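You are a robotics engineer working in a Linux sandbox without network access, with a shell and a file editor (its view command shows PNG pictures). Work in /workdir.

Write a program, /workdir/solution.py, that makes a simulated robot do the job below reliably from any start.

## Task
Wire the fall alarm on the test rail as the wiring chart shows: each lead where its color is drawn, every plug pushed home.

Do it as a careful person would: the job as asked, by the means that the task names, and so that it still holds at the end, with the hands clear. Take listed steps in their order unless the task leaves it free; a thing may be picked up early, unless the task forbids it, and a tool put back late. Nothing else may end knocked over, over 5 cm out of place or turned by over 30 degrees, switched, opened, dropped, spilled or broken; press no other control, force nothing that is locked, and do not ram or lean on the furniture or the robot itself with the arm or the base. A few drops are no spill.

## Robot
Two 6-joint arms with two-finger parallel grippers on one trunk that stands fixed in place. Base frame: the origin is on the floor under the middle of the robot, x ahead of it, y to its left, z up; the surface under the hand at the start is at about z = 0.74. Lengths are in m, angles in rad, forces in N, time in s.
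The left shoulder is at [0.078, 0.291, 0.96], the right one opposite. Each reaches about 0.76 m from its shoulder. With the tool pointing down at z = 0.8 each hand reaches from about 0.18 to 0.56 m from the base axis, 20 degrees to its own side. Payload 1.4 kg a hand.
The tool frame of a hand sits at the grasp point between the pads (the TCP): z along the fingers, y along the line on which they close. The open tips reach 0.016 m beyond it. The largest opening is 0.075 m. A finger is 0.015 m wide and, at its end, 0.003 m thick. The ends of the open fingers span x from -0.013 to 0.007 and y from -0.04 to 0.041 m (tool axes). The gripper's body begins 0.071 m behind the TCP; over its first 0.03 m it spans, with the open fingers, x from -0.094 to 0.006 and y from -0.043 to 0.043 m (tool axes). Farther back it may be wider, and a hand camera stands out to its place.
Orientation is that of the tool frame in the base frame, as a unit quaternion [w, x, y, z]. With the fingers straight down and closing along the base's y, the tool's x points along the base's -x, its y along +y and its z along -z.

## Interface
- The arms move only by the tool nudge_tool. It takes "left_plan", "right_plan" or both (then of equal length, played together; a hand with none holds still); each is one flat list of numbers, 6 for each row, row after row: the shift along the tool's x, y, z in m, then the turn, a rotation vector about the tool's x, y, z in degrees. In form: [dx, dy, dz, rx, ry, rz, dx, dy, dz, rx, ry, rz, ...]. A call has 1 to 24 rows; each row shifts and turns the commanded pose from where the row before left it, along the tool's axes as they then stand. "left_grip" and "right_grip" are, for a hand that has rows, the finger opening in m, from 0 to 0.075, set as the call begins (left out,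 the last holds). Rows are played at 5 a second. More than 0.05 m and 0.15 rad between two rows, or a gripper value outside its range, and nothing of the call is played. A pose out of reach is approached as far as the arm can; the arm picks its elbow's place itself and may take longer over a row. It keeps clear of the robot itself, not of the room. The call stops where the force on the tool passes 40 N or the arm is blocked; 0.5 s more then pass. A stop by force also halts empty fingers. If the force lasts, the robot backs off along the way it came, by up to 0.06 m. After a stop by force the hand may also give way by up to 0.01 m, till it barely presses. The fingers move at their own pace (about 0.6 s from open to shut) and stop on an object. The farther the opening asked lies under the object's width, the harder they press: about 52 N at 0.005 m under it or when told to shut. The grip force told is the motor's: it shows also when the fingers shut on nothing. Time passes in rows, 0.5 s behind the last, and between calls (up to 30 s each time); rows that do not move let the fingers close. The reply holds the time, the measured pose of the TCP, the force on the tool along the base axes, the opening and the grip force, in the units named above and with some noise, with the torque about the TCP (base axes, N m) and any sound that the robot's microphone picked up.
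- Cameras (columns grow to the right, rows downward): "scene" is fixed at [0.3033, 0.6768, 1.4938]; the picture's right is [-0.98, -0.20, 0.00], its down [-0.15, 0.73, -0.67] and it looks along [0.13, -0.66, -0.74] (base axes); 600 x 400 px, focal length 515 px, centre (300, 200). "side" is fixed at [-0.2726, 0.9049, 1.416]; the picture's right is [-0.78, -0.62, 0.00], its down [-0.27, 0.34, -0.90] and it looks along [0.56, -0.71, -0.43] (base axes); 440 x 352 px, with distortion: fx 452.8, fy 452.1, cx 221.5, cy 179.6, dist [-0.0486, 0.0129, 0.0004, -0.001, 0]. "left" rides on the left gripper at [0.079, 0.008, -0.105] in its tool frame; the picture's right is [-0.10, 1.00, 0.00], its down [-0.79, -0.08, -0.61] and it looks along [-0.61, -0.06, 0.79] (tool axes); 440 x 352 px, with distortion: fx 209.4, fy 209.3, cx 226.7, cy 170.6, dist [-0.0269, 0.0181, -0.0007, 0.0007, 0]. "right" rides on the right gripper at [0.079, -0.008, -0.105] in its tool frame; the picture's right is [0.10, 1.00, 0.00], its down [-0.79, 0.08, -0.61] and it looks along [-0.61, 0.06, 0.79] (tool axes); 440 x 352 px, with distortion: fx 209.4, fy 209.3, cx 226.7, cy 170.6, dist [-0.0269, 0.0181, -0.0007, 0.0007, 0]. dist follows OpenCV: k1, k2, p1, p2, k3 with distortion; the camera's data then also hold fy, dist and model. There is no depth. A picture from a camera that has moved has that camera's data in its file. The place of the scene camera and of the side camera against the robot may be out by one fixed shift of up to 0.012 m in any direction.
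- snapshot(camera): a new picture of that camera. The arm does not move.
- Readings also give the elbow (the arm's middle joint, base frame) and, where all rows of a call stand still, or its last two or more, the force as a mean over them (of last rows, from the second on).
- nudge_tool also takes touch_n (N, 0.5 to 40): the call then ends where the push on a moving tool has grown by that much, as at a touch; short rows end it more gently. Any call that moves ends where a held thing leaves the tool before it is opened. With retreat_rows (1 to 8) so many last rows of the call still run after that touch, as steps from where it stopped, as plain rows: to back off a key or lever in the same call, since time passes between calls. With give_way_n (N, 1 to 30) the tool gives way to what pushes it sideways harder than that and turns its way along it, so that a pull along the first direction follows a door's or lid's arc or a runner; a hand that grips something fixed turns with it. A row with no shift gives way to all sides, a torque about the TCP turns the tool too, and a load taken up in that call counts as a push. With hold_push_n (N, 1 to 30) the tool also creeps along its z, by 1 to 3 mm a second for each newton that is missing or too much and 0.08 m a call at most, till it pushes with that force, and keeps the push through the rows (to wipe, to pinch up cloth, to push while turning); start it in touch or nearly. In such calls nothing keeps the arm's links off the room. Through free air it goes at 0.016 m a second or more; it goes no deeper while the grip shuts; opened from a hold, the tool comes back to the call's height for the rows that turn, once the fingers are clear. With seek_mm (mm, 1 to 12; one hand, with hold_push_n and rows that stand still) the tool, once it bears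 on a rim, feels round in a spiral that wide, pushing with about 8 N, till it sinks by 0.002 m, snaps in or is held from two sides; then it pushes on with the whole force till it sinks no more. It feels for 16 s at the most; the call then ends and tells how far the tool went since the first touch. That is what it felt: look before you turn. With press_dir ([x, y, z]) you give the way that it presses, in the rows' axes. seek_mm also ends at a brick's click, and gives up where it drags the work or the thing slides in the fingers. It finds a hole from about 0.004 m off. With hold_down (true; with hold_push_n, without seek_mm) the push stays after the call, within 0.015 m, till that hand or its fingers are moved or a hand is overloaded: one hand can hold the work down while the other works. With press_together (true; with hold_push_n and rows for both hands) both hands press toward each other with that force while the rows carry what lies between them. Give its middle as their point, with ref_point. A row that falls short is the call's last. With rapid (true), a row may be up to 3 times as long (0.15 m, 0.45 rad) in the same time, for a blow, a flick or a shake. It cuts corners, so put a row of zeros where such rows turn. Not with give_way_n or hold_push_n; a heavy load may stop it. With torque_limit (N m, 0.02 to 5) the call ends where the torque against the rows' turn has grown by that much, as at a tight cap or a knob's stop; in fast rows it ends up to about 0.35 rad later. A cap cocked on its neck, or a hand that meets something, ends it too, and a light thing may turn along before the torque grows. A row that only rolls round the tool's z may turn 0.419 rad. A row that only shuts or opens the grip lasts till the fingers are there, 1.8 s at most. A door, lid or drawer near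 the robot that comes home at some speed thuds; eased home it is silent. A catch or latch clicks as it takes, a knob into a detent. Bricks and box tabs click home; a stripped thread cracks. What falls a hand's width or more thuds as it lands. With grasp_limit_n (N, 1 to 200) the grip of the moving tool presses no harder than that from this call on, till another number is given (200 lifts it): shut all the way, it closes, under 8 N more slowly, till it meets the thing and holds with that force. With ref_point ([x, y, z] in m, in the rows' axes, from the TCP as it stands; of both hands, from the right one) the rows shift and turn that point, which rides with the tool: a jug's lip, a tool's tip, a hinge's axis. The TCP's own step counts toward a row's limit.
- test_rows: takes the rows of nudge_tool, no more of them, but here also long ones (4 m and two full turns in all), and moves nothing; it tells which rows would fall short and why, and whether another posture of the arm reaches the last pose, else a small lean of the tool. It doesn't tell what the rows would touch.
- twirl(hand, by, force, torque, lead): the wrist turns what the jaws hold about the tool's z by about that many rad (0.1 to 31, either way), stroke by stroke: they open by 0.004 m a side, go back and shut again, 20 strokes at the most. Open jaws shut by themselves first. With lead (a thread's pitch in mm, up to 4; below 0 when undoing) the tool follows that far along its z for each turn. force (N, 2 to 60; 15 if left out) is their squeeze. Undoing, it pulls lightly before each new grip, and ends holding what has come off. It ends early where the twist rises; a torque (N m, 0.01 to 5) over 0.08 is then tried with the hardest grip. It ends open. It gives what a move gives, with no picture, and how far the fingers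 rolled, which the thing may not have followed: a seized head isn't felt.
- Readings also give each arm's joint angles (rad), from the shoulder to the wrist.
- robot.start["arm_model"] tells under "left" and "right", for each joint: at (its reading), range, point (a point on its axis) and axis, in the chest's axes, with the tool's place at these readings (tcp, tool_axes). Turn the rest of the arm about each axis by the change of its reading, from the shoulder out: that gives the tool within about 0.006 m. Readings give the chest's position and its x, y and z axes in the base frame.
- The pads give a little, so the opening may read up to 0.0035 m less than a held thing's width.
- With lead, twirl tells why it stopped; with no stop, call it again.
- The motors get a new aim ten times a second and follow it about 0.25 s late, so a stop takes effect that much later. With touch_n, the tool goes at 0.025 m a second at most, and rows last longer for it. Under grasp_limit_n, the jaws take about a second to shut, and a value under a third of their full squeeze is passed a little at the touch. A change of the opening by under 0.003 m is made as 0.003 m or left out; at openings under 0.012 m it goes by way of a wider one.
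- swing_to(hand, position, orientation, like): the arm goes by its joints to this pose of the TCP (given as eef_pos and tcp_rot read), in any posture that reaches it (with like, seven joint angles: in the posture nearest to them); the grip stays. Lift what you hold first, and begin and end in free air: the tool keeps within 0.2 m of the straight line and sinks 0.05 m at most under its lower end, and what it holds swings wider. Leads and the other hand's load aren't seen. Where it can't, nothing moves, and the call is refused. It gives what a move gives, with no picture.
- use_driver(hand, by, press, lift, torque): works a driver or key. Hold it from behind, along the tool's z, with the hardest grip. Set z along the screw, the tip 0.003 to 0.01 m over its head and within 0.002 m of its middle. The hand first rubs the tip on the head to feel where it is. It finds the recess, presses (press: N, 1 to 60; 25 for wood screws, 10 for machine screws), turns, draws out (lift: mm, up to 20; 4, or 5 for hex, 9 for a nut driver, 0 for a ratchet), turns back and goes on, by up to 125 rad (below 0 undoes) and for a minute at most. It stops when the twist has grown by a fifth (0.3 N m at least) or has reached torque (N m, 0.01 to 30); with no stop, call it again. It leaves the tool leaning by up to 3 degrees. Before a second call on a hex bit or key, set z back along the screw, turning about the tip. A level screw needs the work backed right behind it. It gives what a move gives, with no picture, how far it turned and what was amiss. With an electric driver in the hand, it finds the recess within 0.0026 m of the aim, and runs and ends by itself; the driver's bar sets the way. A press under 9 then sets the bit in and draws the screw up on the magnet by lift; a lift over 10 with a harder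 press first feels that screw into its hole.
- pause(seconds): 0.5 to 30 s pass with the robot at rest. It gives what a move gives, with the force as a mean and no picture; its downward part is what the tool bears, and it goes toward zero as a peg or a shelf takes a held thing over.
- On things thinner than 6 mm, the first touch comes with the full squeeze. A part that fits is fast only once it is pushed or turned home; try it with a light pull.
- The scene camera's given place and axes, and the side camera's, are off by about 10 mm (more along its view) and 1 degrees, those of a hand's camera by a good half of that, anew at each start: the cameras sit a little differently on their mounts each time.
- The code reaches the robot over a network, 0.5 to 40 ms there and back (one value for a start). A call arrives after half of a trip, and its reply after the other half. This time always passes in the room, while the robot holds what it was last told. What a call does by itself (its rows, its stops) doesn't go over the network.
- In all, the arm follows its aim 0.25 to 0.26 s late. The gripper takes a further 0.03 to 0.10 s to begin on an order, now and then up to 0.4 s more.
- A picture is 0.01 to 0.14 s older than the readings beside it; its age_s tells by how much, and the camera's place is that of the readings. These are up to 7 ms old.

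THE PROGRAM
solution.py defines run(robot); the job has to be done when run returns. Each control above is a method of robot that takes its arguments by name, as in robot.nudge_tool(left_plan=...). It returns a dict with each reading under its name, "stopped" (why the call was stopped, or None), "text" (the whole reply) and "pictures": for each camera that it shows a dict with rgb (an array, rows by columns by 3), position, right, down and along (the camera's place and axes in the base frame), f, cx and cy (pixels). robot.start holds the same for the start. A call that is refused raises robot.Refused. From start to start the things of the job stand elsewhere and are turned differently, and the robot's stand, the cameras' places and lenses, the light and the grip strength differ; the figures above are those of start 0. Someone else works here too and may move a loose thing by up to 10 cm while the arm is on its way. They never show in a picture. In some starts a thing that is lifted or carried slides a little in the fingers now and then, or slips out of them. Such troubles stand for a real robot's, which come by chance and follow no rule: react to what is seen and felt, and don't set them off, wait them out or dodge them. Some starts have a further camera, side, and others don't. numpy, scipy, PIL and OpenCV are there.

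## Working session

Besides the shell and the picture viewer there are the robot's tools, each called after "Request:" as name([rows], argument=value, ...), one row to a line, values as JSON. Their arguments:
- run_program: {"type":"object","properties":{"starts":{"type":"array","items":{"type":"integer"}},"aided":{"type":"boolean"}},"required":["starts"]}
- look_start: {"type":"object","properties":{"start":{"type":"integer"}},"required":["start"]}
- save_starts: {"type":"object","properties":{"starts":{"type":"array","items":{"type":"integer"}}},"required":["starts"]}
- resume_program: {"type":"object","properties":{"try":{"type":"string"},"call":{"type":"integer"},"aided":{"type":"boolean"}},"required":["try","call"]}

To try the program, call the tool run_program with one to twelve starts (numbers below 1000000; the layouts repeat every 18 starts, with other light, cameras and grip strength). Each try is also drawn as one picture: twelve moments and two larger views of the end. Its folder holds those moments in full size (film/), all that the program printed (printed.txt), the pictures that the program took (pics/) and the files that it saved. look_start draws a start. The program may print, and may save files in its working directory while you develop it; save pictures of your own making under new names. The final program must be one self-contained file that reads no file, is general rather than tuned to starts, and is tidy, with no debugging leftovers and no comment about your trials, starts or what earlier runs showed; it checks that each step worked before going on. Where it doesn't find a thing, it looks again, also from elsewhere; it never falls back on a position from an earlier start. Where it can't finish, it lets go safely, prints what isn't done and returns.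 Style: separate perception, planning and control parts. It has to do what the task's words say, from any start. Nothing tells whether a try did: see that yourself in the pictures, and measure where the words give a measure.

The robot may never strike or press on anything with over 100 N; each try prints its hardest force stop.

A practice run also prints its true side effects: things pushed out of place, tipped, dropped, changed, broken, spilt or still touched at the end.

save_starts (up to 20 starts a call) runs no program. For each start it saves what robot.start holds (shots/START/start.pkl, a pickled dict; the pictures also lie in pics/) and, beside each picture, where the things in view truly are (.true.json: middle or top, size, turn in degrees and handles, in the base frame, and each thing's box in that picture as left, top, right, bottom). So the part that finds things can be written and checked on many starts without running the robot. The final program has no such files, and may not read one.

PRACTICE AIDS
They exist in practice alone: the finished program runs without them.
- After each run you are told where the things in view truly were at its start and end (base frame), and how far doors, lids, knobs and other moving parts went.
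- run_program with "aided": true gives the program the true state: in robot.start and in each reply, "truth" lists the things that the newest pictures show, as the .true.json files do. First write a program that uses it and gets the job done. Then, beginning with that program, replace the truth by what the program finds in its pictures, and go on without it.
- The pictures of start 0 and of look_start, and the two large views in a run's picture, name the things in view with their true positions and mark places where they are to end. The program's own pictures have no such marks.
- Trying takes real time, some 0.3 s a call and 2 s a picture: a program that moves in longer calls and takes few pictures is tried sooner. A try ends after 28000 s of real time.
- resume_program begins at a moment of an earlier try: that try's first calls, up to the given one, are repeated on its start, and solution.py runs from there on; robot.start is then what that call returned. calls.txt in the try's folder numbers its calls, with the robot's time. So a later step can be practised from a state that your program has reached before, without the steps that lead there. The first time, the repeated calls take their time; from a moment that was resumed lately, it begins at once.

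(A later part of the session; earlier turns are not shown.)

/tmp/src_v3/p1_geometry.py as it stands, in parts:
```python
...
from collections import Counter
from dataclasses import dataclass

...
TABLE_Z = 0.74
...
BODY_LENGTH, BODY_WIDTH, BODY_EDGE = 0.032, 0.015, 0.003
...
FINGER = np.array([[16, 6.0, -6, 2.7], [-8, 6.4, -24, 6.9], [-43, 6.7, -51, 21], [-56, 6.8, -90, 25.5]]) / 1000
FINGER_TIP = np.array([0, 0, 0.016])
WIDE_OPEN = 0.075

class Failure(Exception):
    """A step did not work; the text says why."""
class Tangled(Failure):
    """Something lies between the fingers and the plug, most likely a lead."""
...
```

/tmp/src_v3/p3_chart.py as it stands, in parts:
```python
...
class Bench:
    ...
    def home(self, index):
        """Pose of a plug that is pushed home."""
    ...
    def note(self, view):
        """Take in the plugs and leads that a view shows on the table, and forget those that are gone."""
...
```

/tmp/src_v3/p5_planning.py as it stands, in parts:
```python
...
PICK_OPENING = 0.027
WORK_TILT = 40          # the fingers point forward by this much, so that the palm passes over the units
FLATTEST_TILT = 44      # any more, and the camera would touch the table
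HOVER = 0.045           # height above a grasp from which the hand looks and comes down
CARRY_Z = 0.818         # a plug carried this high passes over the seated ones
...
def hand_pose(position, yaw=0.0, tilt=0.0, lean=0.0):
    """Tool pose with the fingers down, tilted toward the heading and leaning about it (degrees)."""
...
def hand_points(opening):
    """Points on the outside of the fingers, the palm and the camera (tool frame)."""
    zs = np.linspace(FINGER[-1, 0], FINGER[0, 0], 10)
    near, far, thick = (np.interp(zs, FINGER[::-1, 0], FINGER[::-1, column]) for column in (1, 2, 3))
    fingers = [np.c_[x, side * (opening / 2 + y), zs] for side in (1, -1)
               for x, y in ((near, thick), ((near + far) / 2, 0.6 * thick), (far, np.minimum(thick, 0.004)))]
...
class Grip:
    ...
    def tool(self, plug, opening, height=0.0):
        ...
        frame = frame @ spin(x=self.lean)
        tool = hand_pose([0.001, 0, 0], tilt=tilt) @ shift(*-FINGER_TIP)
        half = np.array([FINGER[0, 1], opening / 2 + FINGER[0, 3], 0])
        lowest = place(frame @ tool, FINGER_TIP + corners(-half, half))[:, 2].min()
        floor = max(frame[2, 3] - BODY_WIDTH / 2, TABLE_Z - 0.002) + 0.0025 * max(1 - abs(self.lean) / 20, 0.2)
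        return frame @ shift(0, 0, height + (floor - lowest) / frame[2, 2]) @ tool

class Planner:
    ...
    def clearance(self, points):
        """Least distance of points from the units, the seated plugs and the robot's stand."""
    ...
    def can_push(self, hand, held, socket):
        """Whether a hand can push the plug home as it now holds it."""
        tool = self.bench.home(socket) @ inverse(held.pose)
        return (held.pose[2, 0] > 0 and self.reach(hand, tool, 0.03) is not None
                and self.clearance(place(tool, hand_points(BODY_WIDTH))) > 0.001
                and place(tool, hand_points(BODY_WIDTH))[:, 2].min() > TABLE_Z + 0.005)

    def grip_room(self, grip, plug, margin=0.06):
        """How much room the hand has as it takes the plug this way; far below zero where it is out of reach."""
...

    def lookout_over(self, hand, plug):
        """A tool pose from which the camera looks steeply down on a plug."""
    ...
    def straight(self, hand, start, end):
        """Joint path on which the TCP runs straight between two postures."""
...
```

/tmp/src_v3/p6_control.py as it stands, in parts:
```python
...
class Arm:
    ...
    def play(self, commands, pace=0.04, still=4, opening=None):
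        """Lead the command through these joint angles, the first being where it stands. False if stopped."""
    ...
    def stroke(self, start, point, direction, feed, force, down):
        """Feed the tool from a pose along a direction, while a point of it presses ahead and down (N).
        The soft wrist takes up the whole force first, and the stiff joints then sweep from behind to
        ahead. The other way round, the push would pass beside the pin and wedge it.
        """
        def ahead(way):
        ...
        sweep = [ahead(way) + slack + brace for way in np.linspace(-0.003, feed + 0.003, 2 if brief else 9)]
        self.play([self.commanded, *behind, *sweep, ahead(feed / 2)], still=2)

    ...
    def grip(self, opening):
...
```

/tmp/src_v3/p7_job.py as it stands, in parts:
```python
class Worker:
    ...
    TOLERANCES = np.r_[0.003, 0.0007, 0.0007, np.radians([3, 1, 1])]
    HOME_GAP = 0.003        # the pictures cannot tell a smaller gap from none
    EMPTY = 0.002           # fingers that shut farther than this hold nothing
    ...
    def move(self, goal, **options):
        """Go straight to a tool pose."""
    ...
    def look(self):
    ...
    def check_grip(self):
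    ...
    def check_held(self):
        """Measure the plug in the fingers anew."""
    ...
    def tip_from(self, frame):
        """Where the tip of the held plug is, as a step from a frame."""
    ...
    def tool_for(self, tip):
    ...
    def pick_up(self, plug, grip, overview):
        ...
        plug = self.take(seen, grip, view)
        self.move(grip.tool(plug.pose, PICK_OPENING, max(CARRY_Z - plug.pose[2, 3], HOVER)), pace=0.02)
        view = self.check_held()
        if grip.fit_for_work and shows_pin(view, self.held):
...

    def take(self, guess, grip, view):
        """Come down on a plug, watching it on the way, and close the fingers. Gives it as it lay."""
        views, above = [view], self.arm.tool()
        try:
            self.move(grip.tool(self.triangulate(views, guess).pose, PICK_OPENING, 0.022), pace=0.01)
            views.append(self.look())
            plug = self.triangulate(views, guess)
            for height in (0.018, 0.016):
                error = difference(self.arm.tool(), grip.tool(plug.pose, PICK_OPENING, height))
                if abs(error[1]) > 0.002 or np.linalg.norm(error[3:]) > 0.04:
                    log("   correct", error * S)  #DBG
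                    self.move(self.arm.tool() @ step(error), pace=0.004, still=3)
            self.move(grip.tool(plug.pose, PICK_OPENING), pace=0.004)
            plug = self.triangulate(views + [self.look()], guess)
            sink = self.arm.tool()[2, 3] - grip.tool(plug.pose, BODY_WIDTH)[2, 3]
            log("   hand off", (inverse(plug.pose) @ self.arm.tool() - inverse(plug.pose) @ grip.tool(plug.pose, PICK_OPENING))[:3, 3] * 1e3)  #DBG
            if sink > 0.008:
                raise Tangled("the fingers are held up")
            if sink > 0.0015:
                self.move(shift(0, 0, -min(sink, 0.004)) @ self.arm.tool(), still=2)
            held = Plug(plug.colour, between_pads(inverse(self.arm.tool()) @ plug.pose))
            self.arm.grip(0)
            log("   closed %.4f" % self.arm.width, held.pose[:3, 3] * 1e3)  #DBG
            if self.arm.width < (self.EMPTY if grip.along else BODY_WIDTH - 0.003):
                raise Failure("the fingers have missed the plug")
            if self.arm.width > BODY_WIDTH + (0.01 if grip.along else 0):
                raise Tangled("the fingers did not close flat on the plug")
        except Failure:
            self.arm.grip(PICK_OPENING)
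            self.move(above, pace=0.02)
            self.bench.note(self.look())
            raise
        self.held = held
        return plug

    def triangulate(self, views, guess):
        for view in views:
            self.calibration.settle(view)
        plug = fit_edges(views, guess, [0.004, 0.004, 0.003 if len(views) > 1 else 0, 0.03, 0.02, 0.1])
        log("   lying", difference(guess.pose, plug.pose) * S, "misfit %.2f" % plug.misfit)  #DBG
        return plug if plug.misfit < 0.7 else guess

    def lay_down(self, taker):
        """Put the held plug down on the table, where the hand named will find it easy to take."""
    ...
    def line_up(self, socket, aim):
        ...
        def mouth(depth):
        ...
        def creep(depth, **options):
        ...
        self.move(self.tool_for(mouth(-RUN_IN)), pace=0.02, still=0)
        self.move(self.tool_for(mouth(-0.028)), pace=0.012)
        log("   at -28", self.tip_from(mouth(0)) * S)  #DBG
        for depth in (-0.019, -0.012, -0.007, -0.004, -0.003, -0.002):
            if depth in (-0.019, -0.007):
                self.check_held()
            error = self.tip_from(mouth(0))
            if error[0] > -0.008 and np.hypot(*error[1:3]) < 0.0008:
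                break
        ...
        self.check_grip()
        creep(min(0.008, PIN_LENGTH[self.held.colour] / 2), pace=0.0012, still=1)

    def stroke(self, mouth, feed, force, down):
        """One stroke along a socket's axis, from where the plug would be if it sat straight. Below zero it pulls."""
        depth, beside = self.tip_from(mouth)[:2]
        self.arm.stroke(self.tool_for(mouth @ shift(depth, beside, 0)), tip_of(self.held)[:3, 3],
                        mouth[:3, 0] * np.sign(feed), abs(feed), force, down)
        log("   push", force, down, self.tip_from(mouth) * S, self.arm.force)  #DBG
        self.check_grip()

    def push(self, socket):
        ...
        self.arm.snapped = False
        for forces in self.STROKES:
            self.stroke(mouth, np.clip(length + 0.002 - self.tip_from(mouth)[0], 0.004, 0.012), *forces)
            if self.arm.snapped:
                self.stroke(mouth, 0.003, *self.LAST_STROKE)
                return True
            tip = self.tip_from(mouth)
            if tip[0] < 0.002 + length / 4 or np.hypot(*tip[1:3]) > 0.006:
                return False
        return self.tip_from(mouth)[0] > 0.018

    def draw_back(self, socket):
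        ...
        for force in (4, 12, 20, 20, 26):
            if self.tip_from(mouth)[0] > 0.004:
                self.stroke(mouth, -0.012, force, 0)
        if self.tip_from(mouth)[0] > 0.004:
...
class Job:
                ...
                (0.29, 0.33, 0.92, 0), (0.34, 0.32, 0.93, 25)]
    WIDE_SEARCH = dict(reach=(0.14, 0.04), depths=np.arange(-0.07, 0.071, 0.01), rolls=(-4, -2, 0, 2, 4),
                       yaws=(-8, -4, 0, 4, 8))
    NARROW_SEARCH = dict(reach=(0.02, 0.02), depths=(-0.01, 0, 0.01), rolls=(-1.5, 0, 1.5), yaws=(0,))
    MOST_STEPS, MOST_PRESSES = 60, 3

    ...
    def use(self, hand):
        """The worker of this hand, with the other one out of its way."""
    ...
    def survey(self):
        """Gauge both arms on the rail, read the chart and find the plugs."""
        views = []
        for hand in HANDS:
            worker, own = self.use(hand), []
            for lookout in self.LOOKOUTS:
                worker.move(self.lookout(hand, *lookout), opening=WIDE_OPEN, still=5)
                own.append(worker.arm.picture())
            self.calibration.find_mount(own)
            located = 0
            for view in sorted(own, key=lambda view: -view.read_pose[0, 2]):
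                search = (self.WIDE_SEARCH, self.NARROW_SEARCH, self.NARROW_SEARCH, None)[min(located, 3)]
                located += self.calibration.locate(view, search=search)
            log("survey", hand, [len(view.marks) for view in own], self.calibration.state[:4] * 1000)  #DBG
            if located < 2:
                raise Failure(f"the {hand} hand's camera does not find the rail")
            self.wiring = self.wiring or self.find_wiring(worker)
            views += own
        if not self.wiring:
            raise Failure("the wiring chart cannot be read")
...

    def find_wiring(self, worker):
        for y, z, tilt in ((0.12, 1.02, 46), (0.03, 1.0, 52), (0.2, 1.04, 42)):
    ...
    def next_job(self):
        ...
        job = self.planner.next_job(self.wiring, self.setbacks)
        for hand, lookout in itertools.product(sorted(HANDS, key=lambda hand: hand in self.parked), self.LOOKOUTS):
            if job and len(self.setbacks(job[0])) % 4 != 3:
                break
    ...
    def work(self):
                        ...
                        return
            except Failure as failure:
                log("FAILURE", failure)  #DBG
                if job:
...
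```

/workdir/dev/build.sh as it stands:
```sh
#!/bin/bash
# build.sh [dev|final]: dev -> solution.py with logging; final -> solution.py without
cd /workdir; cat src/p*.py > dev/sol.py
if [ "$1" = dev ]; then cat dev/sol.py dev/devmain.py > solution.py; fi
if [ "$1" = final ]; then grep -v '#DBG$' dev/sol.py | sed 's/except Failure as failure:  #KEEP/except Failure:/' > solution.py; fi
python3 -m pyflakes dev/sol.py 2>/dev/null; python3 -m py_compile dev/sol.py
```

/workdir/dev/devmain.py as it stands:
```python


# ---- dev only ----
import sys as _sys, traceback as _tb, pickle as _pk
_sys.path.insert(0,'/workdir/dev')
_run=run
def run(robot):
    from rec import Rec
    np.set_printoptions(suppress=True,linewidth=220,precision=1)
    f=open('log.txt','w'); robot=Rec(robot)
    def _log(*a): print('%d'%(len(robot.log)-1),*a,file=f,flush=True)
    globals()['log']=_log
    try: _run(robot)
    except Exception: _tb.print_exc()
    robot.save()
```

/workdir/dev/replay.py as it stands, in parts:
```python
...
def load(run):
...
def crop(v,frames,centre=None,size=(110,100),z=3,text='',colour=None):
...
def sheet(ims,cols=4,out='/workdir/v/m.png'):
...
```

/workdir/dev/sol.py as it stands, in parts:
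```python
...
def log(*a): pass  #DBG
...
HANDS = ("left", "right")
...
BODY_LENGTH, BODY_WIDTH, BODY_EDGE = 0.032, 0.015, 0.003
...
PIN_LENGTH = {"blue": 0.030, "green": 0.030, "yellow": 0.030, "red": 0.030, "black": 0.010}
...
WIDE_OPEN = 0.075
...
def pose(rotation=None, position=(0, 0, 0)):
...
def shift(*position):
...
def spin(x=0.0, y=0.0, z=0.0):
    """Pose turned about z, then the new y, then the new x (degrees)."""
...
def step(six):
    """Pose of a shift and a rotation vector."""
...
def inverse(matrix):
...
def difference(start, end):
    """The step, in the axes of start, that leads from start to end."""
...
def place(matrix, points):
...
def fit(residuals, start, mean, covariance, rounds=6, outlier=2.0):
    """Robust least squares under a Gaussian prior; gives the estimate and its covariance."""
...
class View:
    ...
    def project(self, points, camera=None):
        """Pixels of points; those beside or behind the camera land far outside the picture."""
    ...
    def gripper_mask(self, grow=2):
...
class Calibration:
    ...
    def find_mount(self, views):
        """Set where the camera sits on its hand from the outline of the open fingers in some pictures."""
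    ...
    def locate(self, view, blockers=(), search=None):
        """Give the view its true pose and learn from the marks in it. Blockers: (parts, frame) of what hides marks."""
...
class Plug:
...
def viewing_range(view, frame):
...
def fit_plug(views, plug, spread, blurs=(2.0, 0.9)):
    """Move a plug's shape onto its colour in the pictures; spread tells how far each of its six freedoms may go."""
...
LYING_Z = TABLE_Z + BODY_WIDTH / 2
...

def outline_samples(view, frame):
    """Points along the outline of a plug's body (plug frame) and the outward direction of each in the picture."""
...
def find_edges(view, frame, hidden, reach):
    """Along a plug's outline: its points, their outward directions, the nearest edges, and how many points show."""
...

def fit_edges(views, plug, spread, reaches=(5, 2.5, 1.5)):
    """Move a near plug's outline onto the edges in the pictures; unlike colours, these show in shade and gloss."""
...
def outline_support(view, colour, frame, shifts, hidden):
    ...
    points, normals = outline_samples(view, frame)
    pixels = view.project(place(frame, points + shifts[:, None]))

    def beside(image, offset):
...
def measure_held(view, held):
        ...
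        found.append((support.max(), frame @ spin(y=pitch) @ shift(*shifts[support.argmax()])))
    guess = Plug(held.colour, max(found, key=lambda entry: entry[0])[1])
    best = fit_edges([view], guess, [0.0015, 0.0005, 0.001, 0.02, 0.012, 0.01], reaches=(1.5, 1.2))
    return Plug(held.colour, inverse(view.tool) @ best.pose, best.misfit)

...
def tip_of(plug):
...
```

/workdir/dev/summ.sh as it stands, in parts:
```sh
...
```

```bash
cd /workdir; dev/summ.sh 017_start24 | grep -v "tail cover" | sed -n '/^40[0-9] JOIN/,$p' | cut -c1-110;  dev/summ.sh 017_start26 | grep -v "tail cover" | sed -n '/^3[45][0-9] JOIN/,$p' | cut -c1-110; cat > /tmp/s2.py <<'E'
import sys; sys.path.insert(0,'/workdir/dev')
from t_rest import *
ims=[]
for spec in sys.argv[1:]:
    run,calls=spec.split(':'); calls=[int(c) for c in calls.split(',')]
    for run,r,views,plug in cases([run]):
        if r['view']['i'] in calls:
            b=(4,2,0.9)
            free=fit_plug(views,plug,[0.004,0.003,0.005,0.15,0.2,0.1],b); flat=fit_plug(views,plug,[0.004,0.003,0.0005,0,0,0.1],b)
            for v in views: ims.append(crop(v,[flat.pose,free.pose],size=(85,80),z=3,text=f"{run[-2:]} {v.index}",colour=r['colour']))
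sheet(ims,cols=6)
E
python3 /tmp/s2.py 017_start24:29,410,422,441 017_start26:354,373,388,408 017_start25:28
```

```text
406 JOIN yellow 4 [-131.7  -48.6  -32. ] 29 t=736
408   over [-133.7  -49.5  -32. ] 27 misfit 0.05 ('right', 40, 0, 0, 0.0)
418 FAILURE the fingers did not close flat on the plug
418 JOIN yellow 4 [-129.5  -46.   -32. ] 24 t=752
420   over [-132.1  -47.6  -32. ] 26 misfit 0.05 ('right', 0, 0, 0, 0.034)
430   lay down at [-140.   -0.  -32.] 0.0
437 JOIN yellow 4 [-135.4   -3.5  -32. ] 21 t=782
439   over [-135.4   -5.   -32. ] 21 misfit 0.06 ('right', 40, 0, 0, 0.0)
349 JOIN red 8 [-189.4   -1.5  -31.8] -43 t=649
351   over [-217.1  -16.5  -31.7] -79 misfit 0.07 ('left', 20, 0, 0, 0.0)
362   lay down at [-170.    -0.   -31.7] 0.0
369 JOIN red 8 [-229.1  -47.2  -31.7] -77 t=684
371   over [-229.9  -47.8  -31.7] -76 misfit 0.04 ('left', 20, 0, 0, 0.0)
382 FAILURE the fingers did not close flat on the plug
382 JOIN red 8 [-229.4  -51.4  -31.7] -73 t=703
385   over [-230.   -45.9  -31.7] -77 misfit 0.05 ('left', 0, 0, 0, 0.034)
396   lay down at [-170.    -0.   -31.7] -14.999999999999998
403 JOIN red 8 [-174.3  -17.9  -31.7] -33 t=743
406   over [-176.2  -17.2  -31.7] -38 misfit 0.06 ('right', 40, 0, 0, 0.0)
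```

View /workdir/v/m.png

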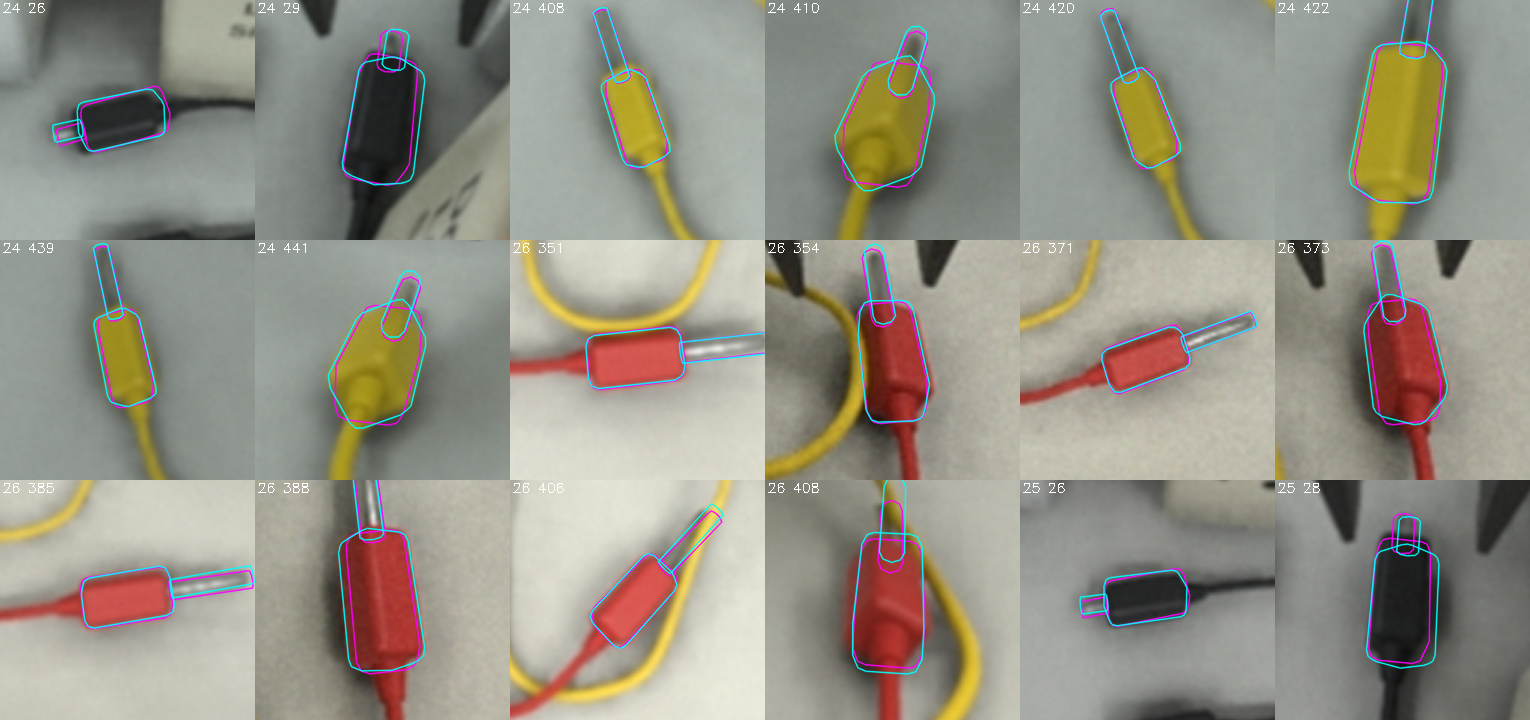

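```bash
cd /workdir; rm -rf /tmp/src_v3b; cp -r src /tmp/src_v3b; python3 - <<'E'
import re
def sub(path,old,new,count=1):
    s=open(path).read(); assert old in s,(path,old[:60]); open(path,'w').write(s.replace(old,new,count))
P2,P3,P5,P7='src/p2_perception.py','src/p3_chart.py','src/p5_planning.py','src/p7_job.py'
s=open(P2).read()
i=s.index('def fit_edges(views')
s=s[:i]+'''def fit_edges(view, plug, spread, reaches=(5, 2.5, 1.5)):
    """Move a near plug's outline onto the edges in a picture; unlike colours, these show in shade and gloss."""
    hidden, x = view.gripper_mask(0), np.zeros(7)
    for reach in reaches:
        points, normals, edges, shown = find_edges(view, plug.pose @ step(x[:6]), hidden, reach)
        if len(points) < 8:
            return Plug(plug.colour, plug.pose, 9.0)

        def errors(x):
            return ((view.project(place(plug.pose @ step(x[:6]), points)) - edges) * normals).sum(1) - GLARE - x[6]

        x, _ = fit(lambda x: errors(x) / 0.5, x, np.zeros(7), np.diag(np.r_[spread, GLARE_SPREAD] ** 2),
                   outlier=0.5 * reach)
    frame = plug.pose @ step(x[:6])
    return Plug(plug.colour, frame, 1 - (np.abs(errors(x)) < 0.8).sum() / shown, viewing_range(view, frame))


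def fit_resting(views, plug):
    """A plug's pose from a view from above and one from its end. It lies flat, unless its lead clearly holds it up."""
    blurs = (4, 2, 0.9)
    flat = fit_plug(views, plug, [0.004, 0.003, 0.0005, 0, 0, 0.1], blurs)
    free = fit_plug(views, plug, [0.004, 0.003, 0.005, 0.15, 0.2, 0.1], blurs)
    height = free.pose[2, 3] - LYING_Z
    log("   free", difference(plug.pose, free.pose) * S, "misfit %.2f flat %.2f" % (free.misfit, flat.misfit))  #DBG
    if height < 0.003 or (height < 0.009 and free.misfit > flat.misfit - 0.025):
        return flat
    steepest = (height - 0.002) / (BODY_LENGTH / 2)
    pitch = -np.arcsin(free.pose[2, 0])
    level = spin(y=np.degrees(np.clip(pitch, -steepest, steepest) - pitch))
    return Plug(plug.colour, shift(0, 0, -0.002) @ free.pose @ level, free.misfit)
'''
s=s.replace('''def outline_samples(view, frame):''','''GLARE, GLARE_SPREAD = 0.35, 0.2     # how many pixels the bright ground eats into a plug's outline


def outline_samples(view, frame):''')
open(P2,'w').write(s)
sub(P3,'''    best = fit_edges([view], guess, [0.0015, 0.0005, 0.001, 0.02, 0.012, 0.01], reaches=(1.5, 1.2))
''','''    for start in (guess.pose, frame):
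        best = fit_edges(view, Plug(held.colour, start), [0.0015, 0.0005, 0.001, 0.02, 0.012, 0.01], (1.5, 1.2))
        if best.misfit < 0.45:
            break
''')
sub(P3,'''    guess = Plug(held.colour, max(found, key=lambda entry: entry[0])[1])
    for start in (guess.pose, frame):''','''    for start in (max(found, key=lambda entry: entry[0])[1], frame):''')
sub(P3,'''    pixels = view.project(place(frame, points + shifts[:, None]))
''','''    pixels = view.project(place(frame, points + shifts[:, None])) - GLARE * normals
''')
E
cat src/p*.py > dev/sol.py
cat > dev/t_held.py <<'E'
"""re-run the pick and held estimators of the present code along the logged views"""
import sys,pickle; sys.path.insert(0,'/workdir/dev')
from replay import *
import sol; from sol import *
from t_rest import cases
np.set_printoptions(suppress=True,precision=1,linewidth=200)
if len(sys.argv)>2: sol.GLARE,sol.GLARE_SPREAD=float(sys.argv[1]),float(sys.argv[2])
rows=[]
for run in ['017_start2%d'%i for i in range(2,8)]:
    rec,view=load(run); pushes=pickle.load(open(f'/workdir/runs/{run}/pushes.pkl','rb')); idx={r['view']['i']:k for k,r in enumerate(rec)}
    L=pickle.load(open(f'/workdir/runs/{run}/log.pkl','rb'))
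    for _,r,views,plug in cases([run]):
        k=idx[r['view']['i']]; seq=[x for x in rec[k:k+12] if x['join']==r['join']]
        heldv=[x for x in seq if x['held'] is not None]
        if len(heldv)<4: continue
        fin=[p for p in pushes if p['force']==17 and heldv[-1]['view']['i']<p['i']<heldv[-1]['view']['i']+14]
        if not fin: continue
        seen=fit_resting(views,plug); ds=[]
        for x in seq[:3]:
            p=fit_edges(view(x['view']),seen,[0.0015,0.003,0.0015,0.03,0.02,0.1]); ds.append(difference(seen.pose,p.pose)*S)
        old=seq[2]['fits'][-1][1] if seq[2]['fits'][-1][2]<0.7 else seq[2]['fits'][-1][0]
        held=Plug(r['colour'],between_pads(heldv[0]['held']@inverse(old)@p.pose)); h0=held.pose
        for x in heldv: held=measure_held(view(x['view']),held)
        tip=difference(np.eye(4),fin[0]['tool']@tip_of(held))*S-[PIN_LENGTH[held.colour]*1e3,0,0,0,0,0]
        tip0=difference(np.eye(4),fin[0]['tool']@tip_of(Plug(held.colour,h0)))*S-[PIN_LENGTH[held.colour]*1e3,0,0,0,0,0]
        rows.append(np.r_[ds[0][:3],ds[1][:3],ds[2][:3],tip0[:3],tip[:3],held.misfit*10])
a=np.array(rows); print(len(a)); print('median',np.median(a,0)); print('sd    ',a.std(0)); print('max',np.abs(a).max(0))
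E
(python3 dev/t_held.py 0.35 0.2 > /tmp/a.txt & python3 dev/t_held.py 0.25 0.1 > /tmp/b.txt; wait); cat /tmp/a.txt /tmp/b.txt
```

```text
58
median [-0.1  0.   0.4 -0.2  0.1  0.  -0.3  0.2 -0.3 -1.1 -0.   0.7  0.2 -0.2  0.7  1.9]
sd     [0.6 0.3 0.5 0.6 0.7 0.7 0.8 1.1 0.9 1.7 0.7 1.6 1.8 0.7 0.7 0.8]
max [2.5 0.8 1.8 2.8 2.2 1.8 4.8 4.4 2.1 4.8 2.1 8.7 7.4 2.2 2.4 4.7]
58
median [ 0.3  0.   0.1  0.6  0.  -0.3  0.2  0.2 -0.5 -0.5 -0.   0.4  1.2 -0.1  0.4  1.9]
sd     [0.9 0.4 0.7 1.  0.7 0.9 1.2 1.1 0.9 1.6 0.7 1.6 1.7 0.7 0.6 0.8]
max [3.7 1.  2.2 3.2 2.2 2.2 6.2 4.5 2.5 5.7 2.1 9.3 8.5 2.2 1.8 5.2]
```

```bash
cd /workdir; python3 - <<'E'
def sub(path,old,new,count=1):
    s=open(path).read(); assert old in s,(path,old[:60]); open(path,'w').write(s.replace(old,new,count))
P1,P2,P3,P5,P7='src/p1_geometry.py','src/p2_perception.py','src/p3_chart.py','src/p5_planning.py','src/p7_job.py'
sub(P2,'GLARE, GLARE_SPREAD = 0.35, 0.2     #','GLARE, GLARE_SPREAD = 0.3, 0.17     #')
sub(P1,'from dataclasses import dataclass','from dataclasses import dataclass, replace')
sub(P1,'''FINGER_TIP = np.array([0, 0, 0.016])
''','''FINGER_BACK = np.array([-6, -24, -62, -90]) / 1000      # how far these sections reach when they meet an edge
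FINGER_TIP = np.array([0, 0, 0.016])
''')
sub(P5,'''    zs = np.linspace(FINGER[-1, 0], FINGER[0, 0], 10)
    near, far, thick = (np.interp(zs, FINGER[::-1, 0], FINGER[::-1, column]) for column in (1, 2, 3))
''','''    zs = np.linspace(FINGER[-1, 0], FINGER[0, 0], 16)
    near, far, thick = (np.interp(zs, FINGER[::-1, 0], xs[::-1]) for xs in (FINGER[:, 1], FINGER_BACK, FINGER[:, 3]))
''')
sub(P5,'''        tool = hand_pose([0.001, 0, 0], tilt=tilt) @ shift(*-FINGER_TIP)
''','''        tool = hand_pose([-GRIP_BACK * self.fit_for_work, 0, 0], tilt=tilt) @ shift(*-FINGER_TIP)
''')
sub(P5,'''        floor = max(frame[2, 3] - BODY_WIDTH / 2, TABLE_Z - 0.002) + 0.0025 * max(1 - abs(self.lean) / 20, 0.2)
''','''        floor = TABLE_Z + np.clip(frame[2, 3] - LYING_Z, -0.002, np.inf if self.fit_for_work else 0.001)
        floor += 0.0025 * max(1 - abs(self.lean) / 20, 0.2)
''')
sub(P5,'''FLATTEST_TILT = 44 ''','''GRIP_BACK = 0.002       # the fingertips close this far behind the body's middle, to stay clear of the units
FLATTEST_TILT = 44 ''')
sub(P5,'''        """Whether a hand can push the plug home as it now holds it."""
        tool = self.bench.home(socket) @ inverse(held.pose)
        return (held.pose[2, 0] > 0 and self.reach(hand, tool, 0.03) is not None
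                and self.clearance(place(tool, hand_points(BODY_WIDTH))) > 0.001
''','''        """Whether a hand can push the plug at least most of the way in, as it now holds it."""
        tool = self.bench.home(socket) @ shift(-PIN_LENGTH[held.colour] / 4, 0, 0) @ inverse(held.pose)
        return (held.pose[2, 0] > 0 and self.reach(hand, tool, 0.03) is not None
                and self.clearance(place(tool, hand_points(BODY_WIDTH))) > 0
''')
sub(P5,'''    def lookout_over(self, hand, plug):''','''    def leaning_grips(self, grip, plug):
        """Like grips for a plug that stands on an edge, with the hand leaning to either side."""
        roll = (np.degrees(np.arctan2(plug[2, 1], plug[2, 2])) + 45) % 90 - 45
        first = np.copysign(19, -roll if grip.flip else roll)
        grips = [replace(grip, lean=lean) for lean in (first, -first) if abs(lean - grip.lean) > 8]
        return [other for other in grips if self.grip_room(other, plug, margin=0) > 0.001]

    def lookout_over(self, hand, plug):''')

s=open(P7).read()
i,j=s.index('    def take(self, guess'),s.index('    def lay_down(self')
s=s[:i]+'''    def take(self, guess, grip, view):
        """Come down on a plug, watching it on the way, and close the fingers. Gives it as it lay."""
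        above = self.arm.tool()
        try:
            self.move(grip.tool(refine(view, guess).pose, PICK_OPENING, 0.022), pace=0.01)
            plug = refine(self.look(), guess)
            for height in (0.018, 0.016):
                error = difference(self.arm.tool(), grip.tool(plug.pose, PICK_OPENING, height))
                if abs(error[1]) > 0.002 or np.linalg.norm(error[3:]) > 0.04:
                    log("   correct", error * S)  #DBG
                    self.move(self.arm.tool() @ step(error), pace=0.004, still=3)
            self.move(grip.tool(plug.pose, PICK_OPENING), pace=0.004)
            plug = refine(self.look(), plug)
            log("   hand off", (inverse(plug.pose) @ self.arm.tool() - inverse(plug.pose) @ grip.tool(plug.pose, PICK_OPENING))[:3, 3] * 1e3)  #DBG
            self.sink(plug, grip)
            self.close_on(plug, grip)
        except Failure:
            self.arm.grip(PICK_OPENING)
            self.move(above, pace=0.02)
            self.bench.note(self.look())
            raise
        return plug

    def sink(self, plug, grip):
        """Make sure that the fingertips reach down to the plug's axis."""
        gap = self.arm.tool()[2, 3] - grip.tool(plug.pose, BODY_WIDTH)[2, 3]
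        if gap > 0.0015:
            self.move(shift(0, 0, -min(gap, 0.006)) @ self.arm.tool(), still=2)
        if place(self.arm.tool(), FINGER_TIP)[2] > plug.pose[2, 3] + 0.002:
            raise Tangled("the fingers are held up")

    def close_on(self, plug, grip):
        """Shut the fingers on a plug. Where they jam on its edges, lean the hand and shut them again."""
        for other in [grip] + self.planner.leaning_grips(grip, plug.pose):
            if other is not grip:
                log("   lean", other.lean)  #DBG
                self.arm.grip(PICK_OPENING)
                self.move(other.tool(plug.pose, PICK_OPENING), pace=0.004, still=2)
            held = Plug(plug.colour, between_pads(inverse(self.arm.tool()) @ plug.pose))
            self.arm.grip(0)
            log("   closed %.4f" % self.arm.width, held.pose[:3, 3] * 1e3)  #DBG
            if self.arm.width < (self.EMPTY if grip.along else BODY_WIDTH - 0.003):
                raise Failure("the fingers have missed the plug")
            if self.arm.width < BODY_WIDTH + (0 if grip.fit_for_work else 0.006):
                self.held = held
                return
        raise Tangled("the fingers do not close flat on the plug")

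'''+s[j:]
open(P7,'w').write(s)
sub(P7,'''        self.move(grip.tool(plug.pose, PICK_OPENING, max(CARRY_Z - plug.pose[2, 3], HOVER)), pace=0.02)
''','''        self.move(grip.tool(plug.pose, PICK_OPENING, max(CARRY_Z - plug.pose[2, 3], HOVER)), pace=0.02)
''')
sub(P7,'''        self.move(self.tool_for(mouth(-0.028)), pace=0.012)''','''        self.move(self.tool_for(mouth(-0.030)), pace=0.012)''')
sub(P7,'''        for depth in (-0.019, -0.012, -0.007, -0.004, -0.003, -0.002):
            if depth in (-0.019, -0.007):
                self.check_held()
            error = self.tip_from(mouth(0))
            if error[0] > -0.008 and''','''        for depth in (-0.021, -0.014, -0.009, -0.006, -0.005, -0.004):
            if depth in (-0.021, -0.009):
                self.check_held()
            error = self.tip_from(mouth(0))
            if error[0] > -0.010 and''')
sub(P7,'''creep(min(0.008, PIN_LENGTH[self.held.colour] / 2), pace''','''creep(min(0.006, PIN_LENGTH[self.held.colour] / 3), pace''')
sub(P7,'''            self.stroke(mouth, np.clip(length + 0.002 - self.tip_from(mouth)[0], 0.004, 0.012), *forces)
            if self.arm.snapped:
                self.stroke(mouth, 0.003, *self.LAST_STROKE)
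                return True
            tip = self.tip_from(mouth)
            if tip[0] < 0.002 + length / 4 or np.hypot(*tip[1:3]) > 0.006:
                return False
        return self.tip_from(mouth)[0] > 0.018
''','''            free = self.stroke(mouth, np.clip(length - 0.002 - self.tip_from(mouth)[0], 0.004, 0.012), *forces)
            if self.arm.snapped:
                self.stroke(mouth, 0.003, *self.LAST_STROKE)
                return True
            tip = self.tip_from(mouth)
            if tip[0] < length / 4 or np.hypot(*tip[1:3]) > 0.006:
                return False
            if not free and self.planner.clearance(place(self.arm.tool(), hand_points(BODY_WIDTH))) < 0.003:
                break
        return self.tip_from(mouth)[0] > 0.004 + length / 3
''')
sub(P7,'''        """One stroke along a socket's axis, from where the plug would be if it sat straight. Below zero it pulls."""
        depth, beside = self.tip_from(mouth)[:2]
        self.arm.stroke(self.tool_for(mouth @ shift(depth, beside, 0)), tip_of(self.held)[:3, 3],
                        mouth[:3, 0] * np.sign(feed), abs(feed), force, down)
        log("   push", force, down, self.tip_from(mouth) * S, self.arm.force)  #DBG
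        self.check_grip()
''','''        """One stroke along a socket's axis; with a feed below zero it pulls. False if stopped."""
        depth, beside = self.tip_from(mouth)[:2]
        free = self.arm.stroke(self.tool_for(mouth @ shift(depth, beside, 0)), tip_of(self.held)[:3, 3],
                               mouth[:3, 0] * np.sign(feed), abs(feed), force, down)
        log("   push", force, down, self.tip_from(mouth) * S, "room %.1f" % (1e3 * self.planner.clearance(place(self.arm.tool(), hand_points(BODY_WIDTH)))))  #DBG
        self.check_grip()
        return free
''')
sub(P7,'''            if self.tip_from(mouth)[0] > 0.004:
                self.stroke(mouth, -0.012, force, 0)''','''            if self.tip_from(mouth)[0] > 0.002:
                self.stroke(mouth, -0.012, force, 0)''')
sub(P7,"    HOME_GAP = 0.003        #","    HOME_GAP = 0.0018       #")
sub('src/p6_control.py',"        self.play([self.commanded, *behind, *sweep, ahead(feed / 2)], still=2)","        return self.play([self.commanded, *behind, *sweep, ahead(feed / 2)], still=2)")
sub('src/p6_control.py','''ahead. The other way round, the push would pass beside the pin and wedge it.
''','''ahead. The other way round, the push would pass beside the pin and wedge it. False if stopped.
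''')
sub(P2,'''def fit_resting(views, plug):''','''def refine(view, plug):
    """A plug's pose, corrected by a near view where that shows it well."""
    seen = fit_edges(view, plug, [0.0015, 0.003, 0.0015, 0.03, 0.02, 0.1])
    log("   lying", difference(plug.pose, seen.pose) * S, "misfit %.2f" % seen.misfit)  #DBG
    return seen if seen.misfit < 0.6 else plug


def fit_resting(views, plug):''')
E
grep -h " push 8 3" runs/017*/log.txt | sed 's/[][]/ /g' | awk '{print $5}' | sort -n | tr '\n' ' '; echo; grep -h " lying " runs/017_start2[3456]/log.txt | awk '{print $NF}' | sort -n | awk '{a[NR]=$1} END{print a[int(NR*.5)],a[int(NR*.9)],a[int(NR*.97)],a[NR]}'
```

```text
4.5 7.2 8.1 8.3 8.3 8.9 9.2 9.3 10. 10. 10.3 10.7 13.1 15.4 16.1 18.2 18.7 19.3 19.6 19.6 19.6 19.6 19.7 19.7 20.1 20.1 20.2 20.2 20.3 20.4 20.4 20.6 20.6 20.6 20.7 20.7 20.7 20.9 21. 21. 21.1 21.3 21.4 21.4 21.5 21.6 21.7 21.8 21.8 21.9 22.3 22.4 22.6 22.7 22.7 22.9 23. 23. 23.3 23.6 24.1 31.4 33.1 
0.24 0.48 0.58 9.00
```

```bash
cd /workdir; python3 - <<'E'
def sub(path,old,new,count=1):
    s=open(path).read(); assert old in s,(path,old[:60]); open(path,'w').write(s.replace(old,new,count))
P7='src/p7_job.py'
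sub(P7,"            if self.arm.width < BODY_WIDTH + (0 if grip.fit_for_work else 0.006):","            if self.arm.width < BODY_WIDTH:")
sub(P7,"        for forces in self.STROKES:\n","        least = length / 3 - 0.003\n        for forces in self.STROKES:\n")
sub(P7,'''            if tip[0] < length / 4 or np.hypot(*tip[1:3]) > 0.006:
                return False
''','''            if tip[0] < least or np.hypot(*tip[1:3]) > 0.006:
                return False
            least = max(least, 0.005)
''')
sub(P7,'''        """Gauge both arms on the rail, read the chart and find the plugs."""
        views = []
        for hand in HANDS:
            worker, own = self.use(hand), []
            for lookout in self.LOOKOUTS:
                worker.move(self.lookout(hand, *lookout), opening=WIDE_OPEN, still=5)
                own.append(worker.arm.picture())
            self.calibration.find_mount(own)
            located = 0
            for view in sorted(own, key=lambda view: -view.read_pose[0, 2]):
                search = (self.WIDE_SEARCH, self.NARROW_SEARCH, self.NARROW_SEARCH, None)[min(located, 3)]
                located += self.calibration.locate(view, search=search)
            log("survey", hand, [len(view.marks) for view in own], self.calibration.state[:4] * 1000)  #DBG
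            if located < 2:
                raise Failure(f"the {hand} hand's camera does not find the rail")
            self.wiring = self.wiring or self.find_wiring(worker)
            views += own
''','''        """Gauge both arms on the rail, read the chart and find the plugs."""
        views = []
        for hand in HANDS:
            views += self.find_rail(self.use(hand))
            self.wiring = self.wiring or self.find_wiring(self.workers[hand])
''')
sub(P7,'''    def find_wiring(self, worker):''','''    def find_rail(self, worker):
        """Look about until the rail has been found in two pictures at least. Gives all the views taken."""
        views, located = [], 0
        for lookouts in (self.LOOKOUTS, self.SPARE_LOOKOUTS):
            for lookout in lookouts:
                worker.move(self.lookout(worker.hand, *lookout), opening=WIDE_OPEN, still=5)
                views.append(worker.arm.picture())
            self.calibration.find_mount(views)
            for view in sorted(views[-len(lookouts):], key=lambda view: -view.read_pose[0, 2]):
                search = (self.WIDE_SEARCH, self.NARROW_SEARCH, self.NARROW_SEARCH, None)[min(located, 3)]
                located += self.calibration.locate(view, search=search)
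            log("survey", worker.hand, [len(view.marks) for view in views], self.calibration.state[:4] * 1000)  #DBG
            if located >= 2:
                return views
        raise Failure(f"the {worker.hand} hand's camera does not find the rail")

    def find_wiring(self, worker):''')
sub(P7,'''    WIDE_SEARCH = ''','''    SPARE_LOOKOUTS = [(0.36, 0.20, 0.92, 35), (0.36, 0.10, 0.92, 35), (0.33, 0.0, 0.95, 30), (0.31, 0.24, 0.94, 18)]
    WIDE_SEARCH = ''')
sub(P7,"        for hand, lookout in itertools.product(sorted(HANDS, key=lambda hand: hand in self.parked), self.LOOKOUTS):\n","        hands = sorted(HANDS, key=lambda hand: hand in self.parked)\n        for hand, lookout in itertools.product(hands, self.LOOKOUTS + self.SPARE_LOOKOUTS * (job is None)):\n")
sub(P7,"MOST_STEPS, MOST_PRESSES = 60, 3","MOST_STEPS, MOST_PRESSES = 90, 3")
sub(P7,'''            except Failure as failure:
                log("FAILURE", failure)  #DBG''','''            except (Failure, np.linalg.LinAlgError, cv2.error) as failure:
                log("FAILURE", failure)  #DBG''')
E
dev/build.sh dev
```

```text
(no output)
```

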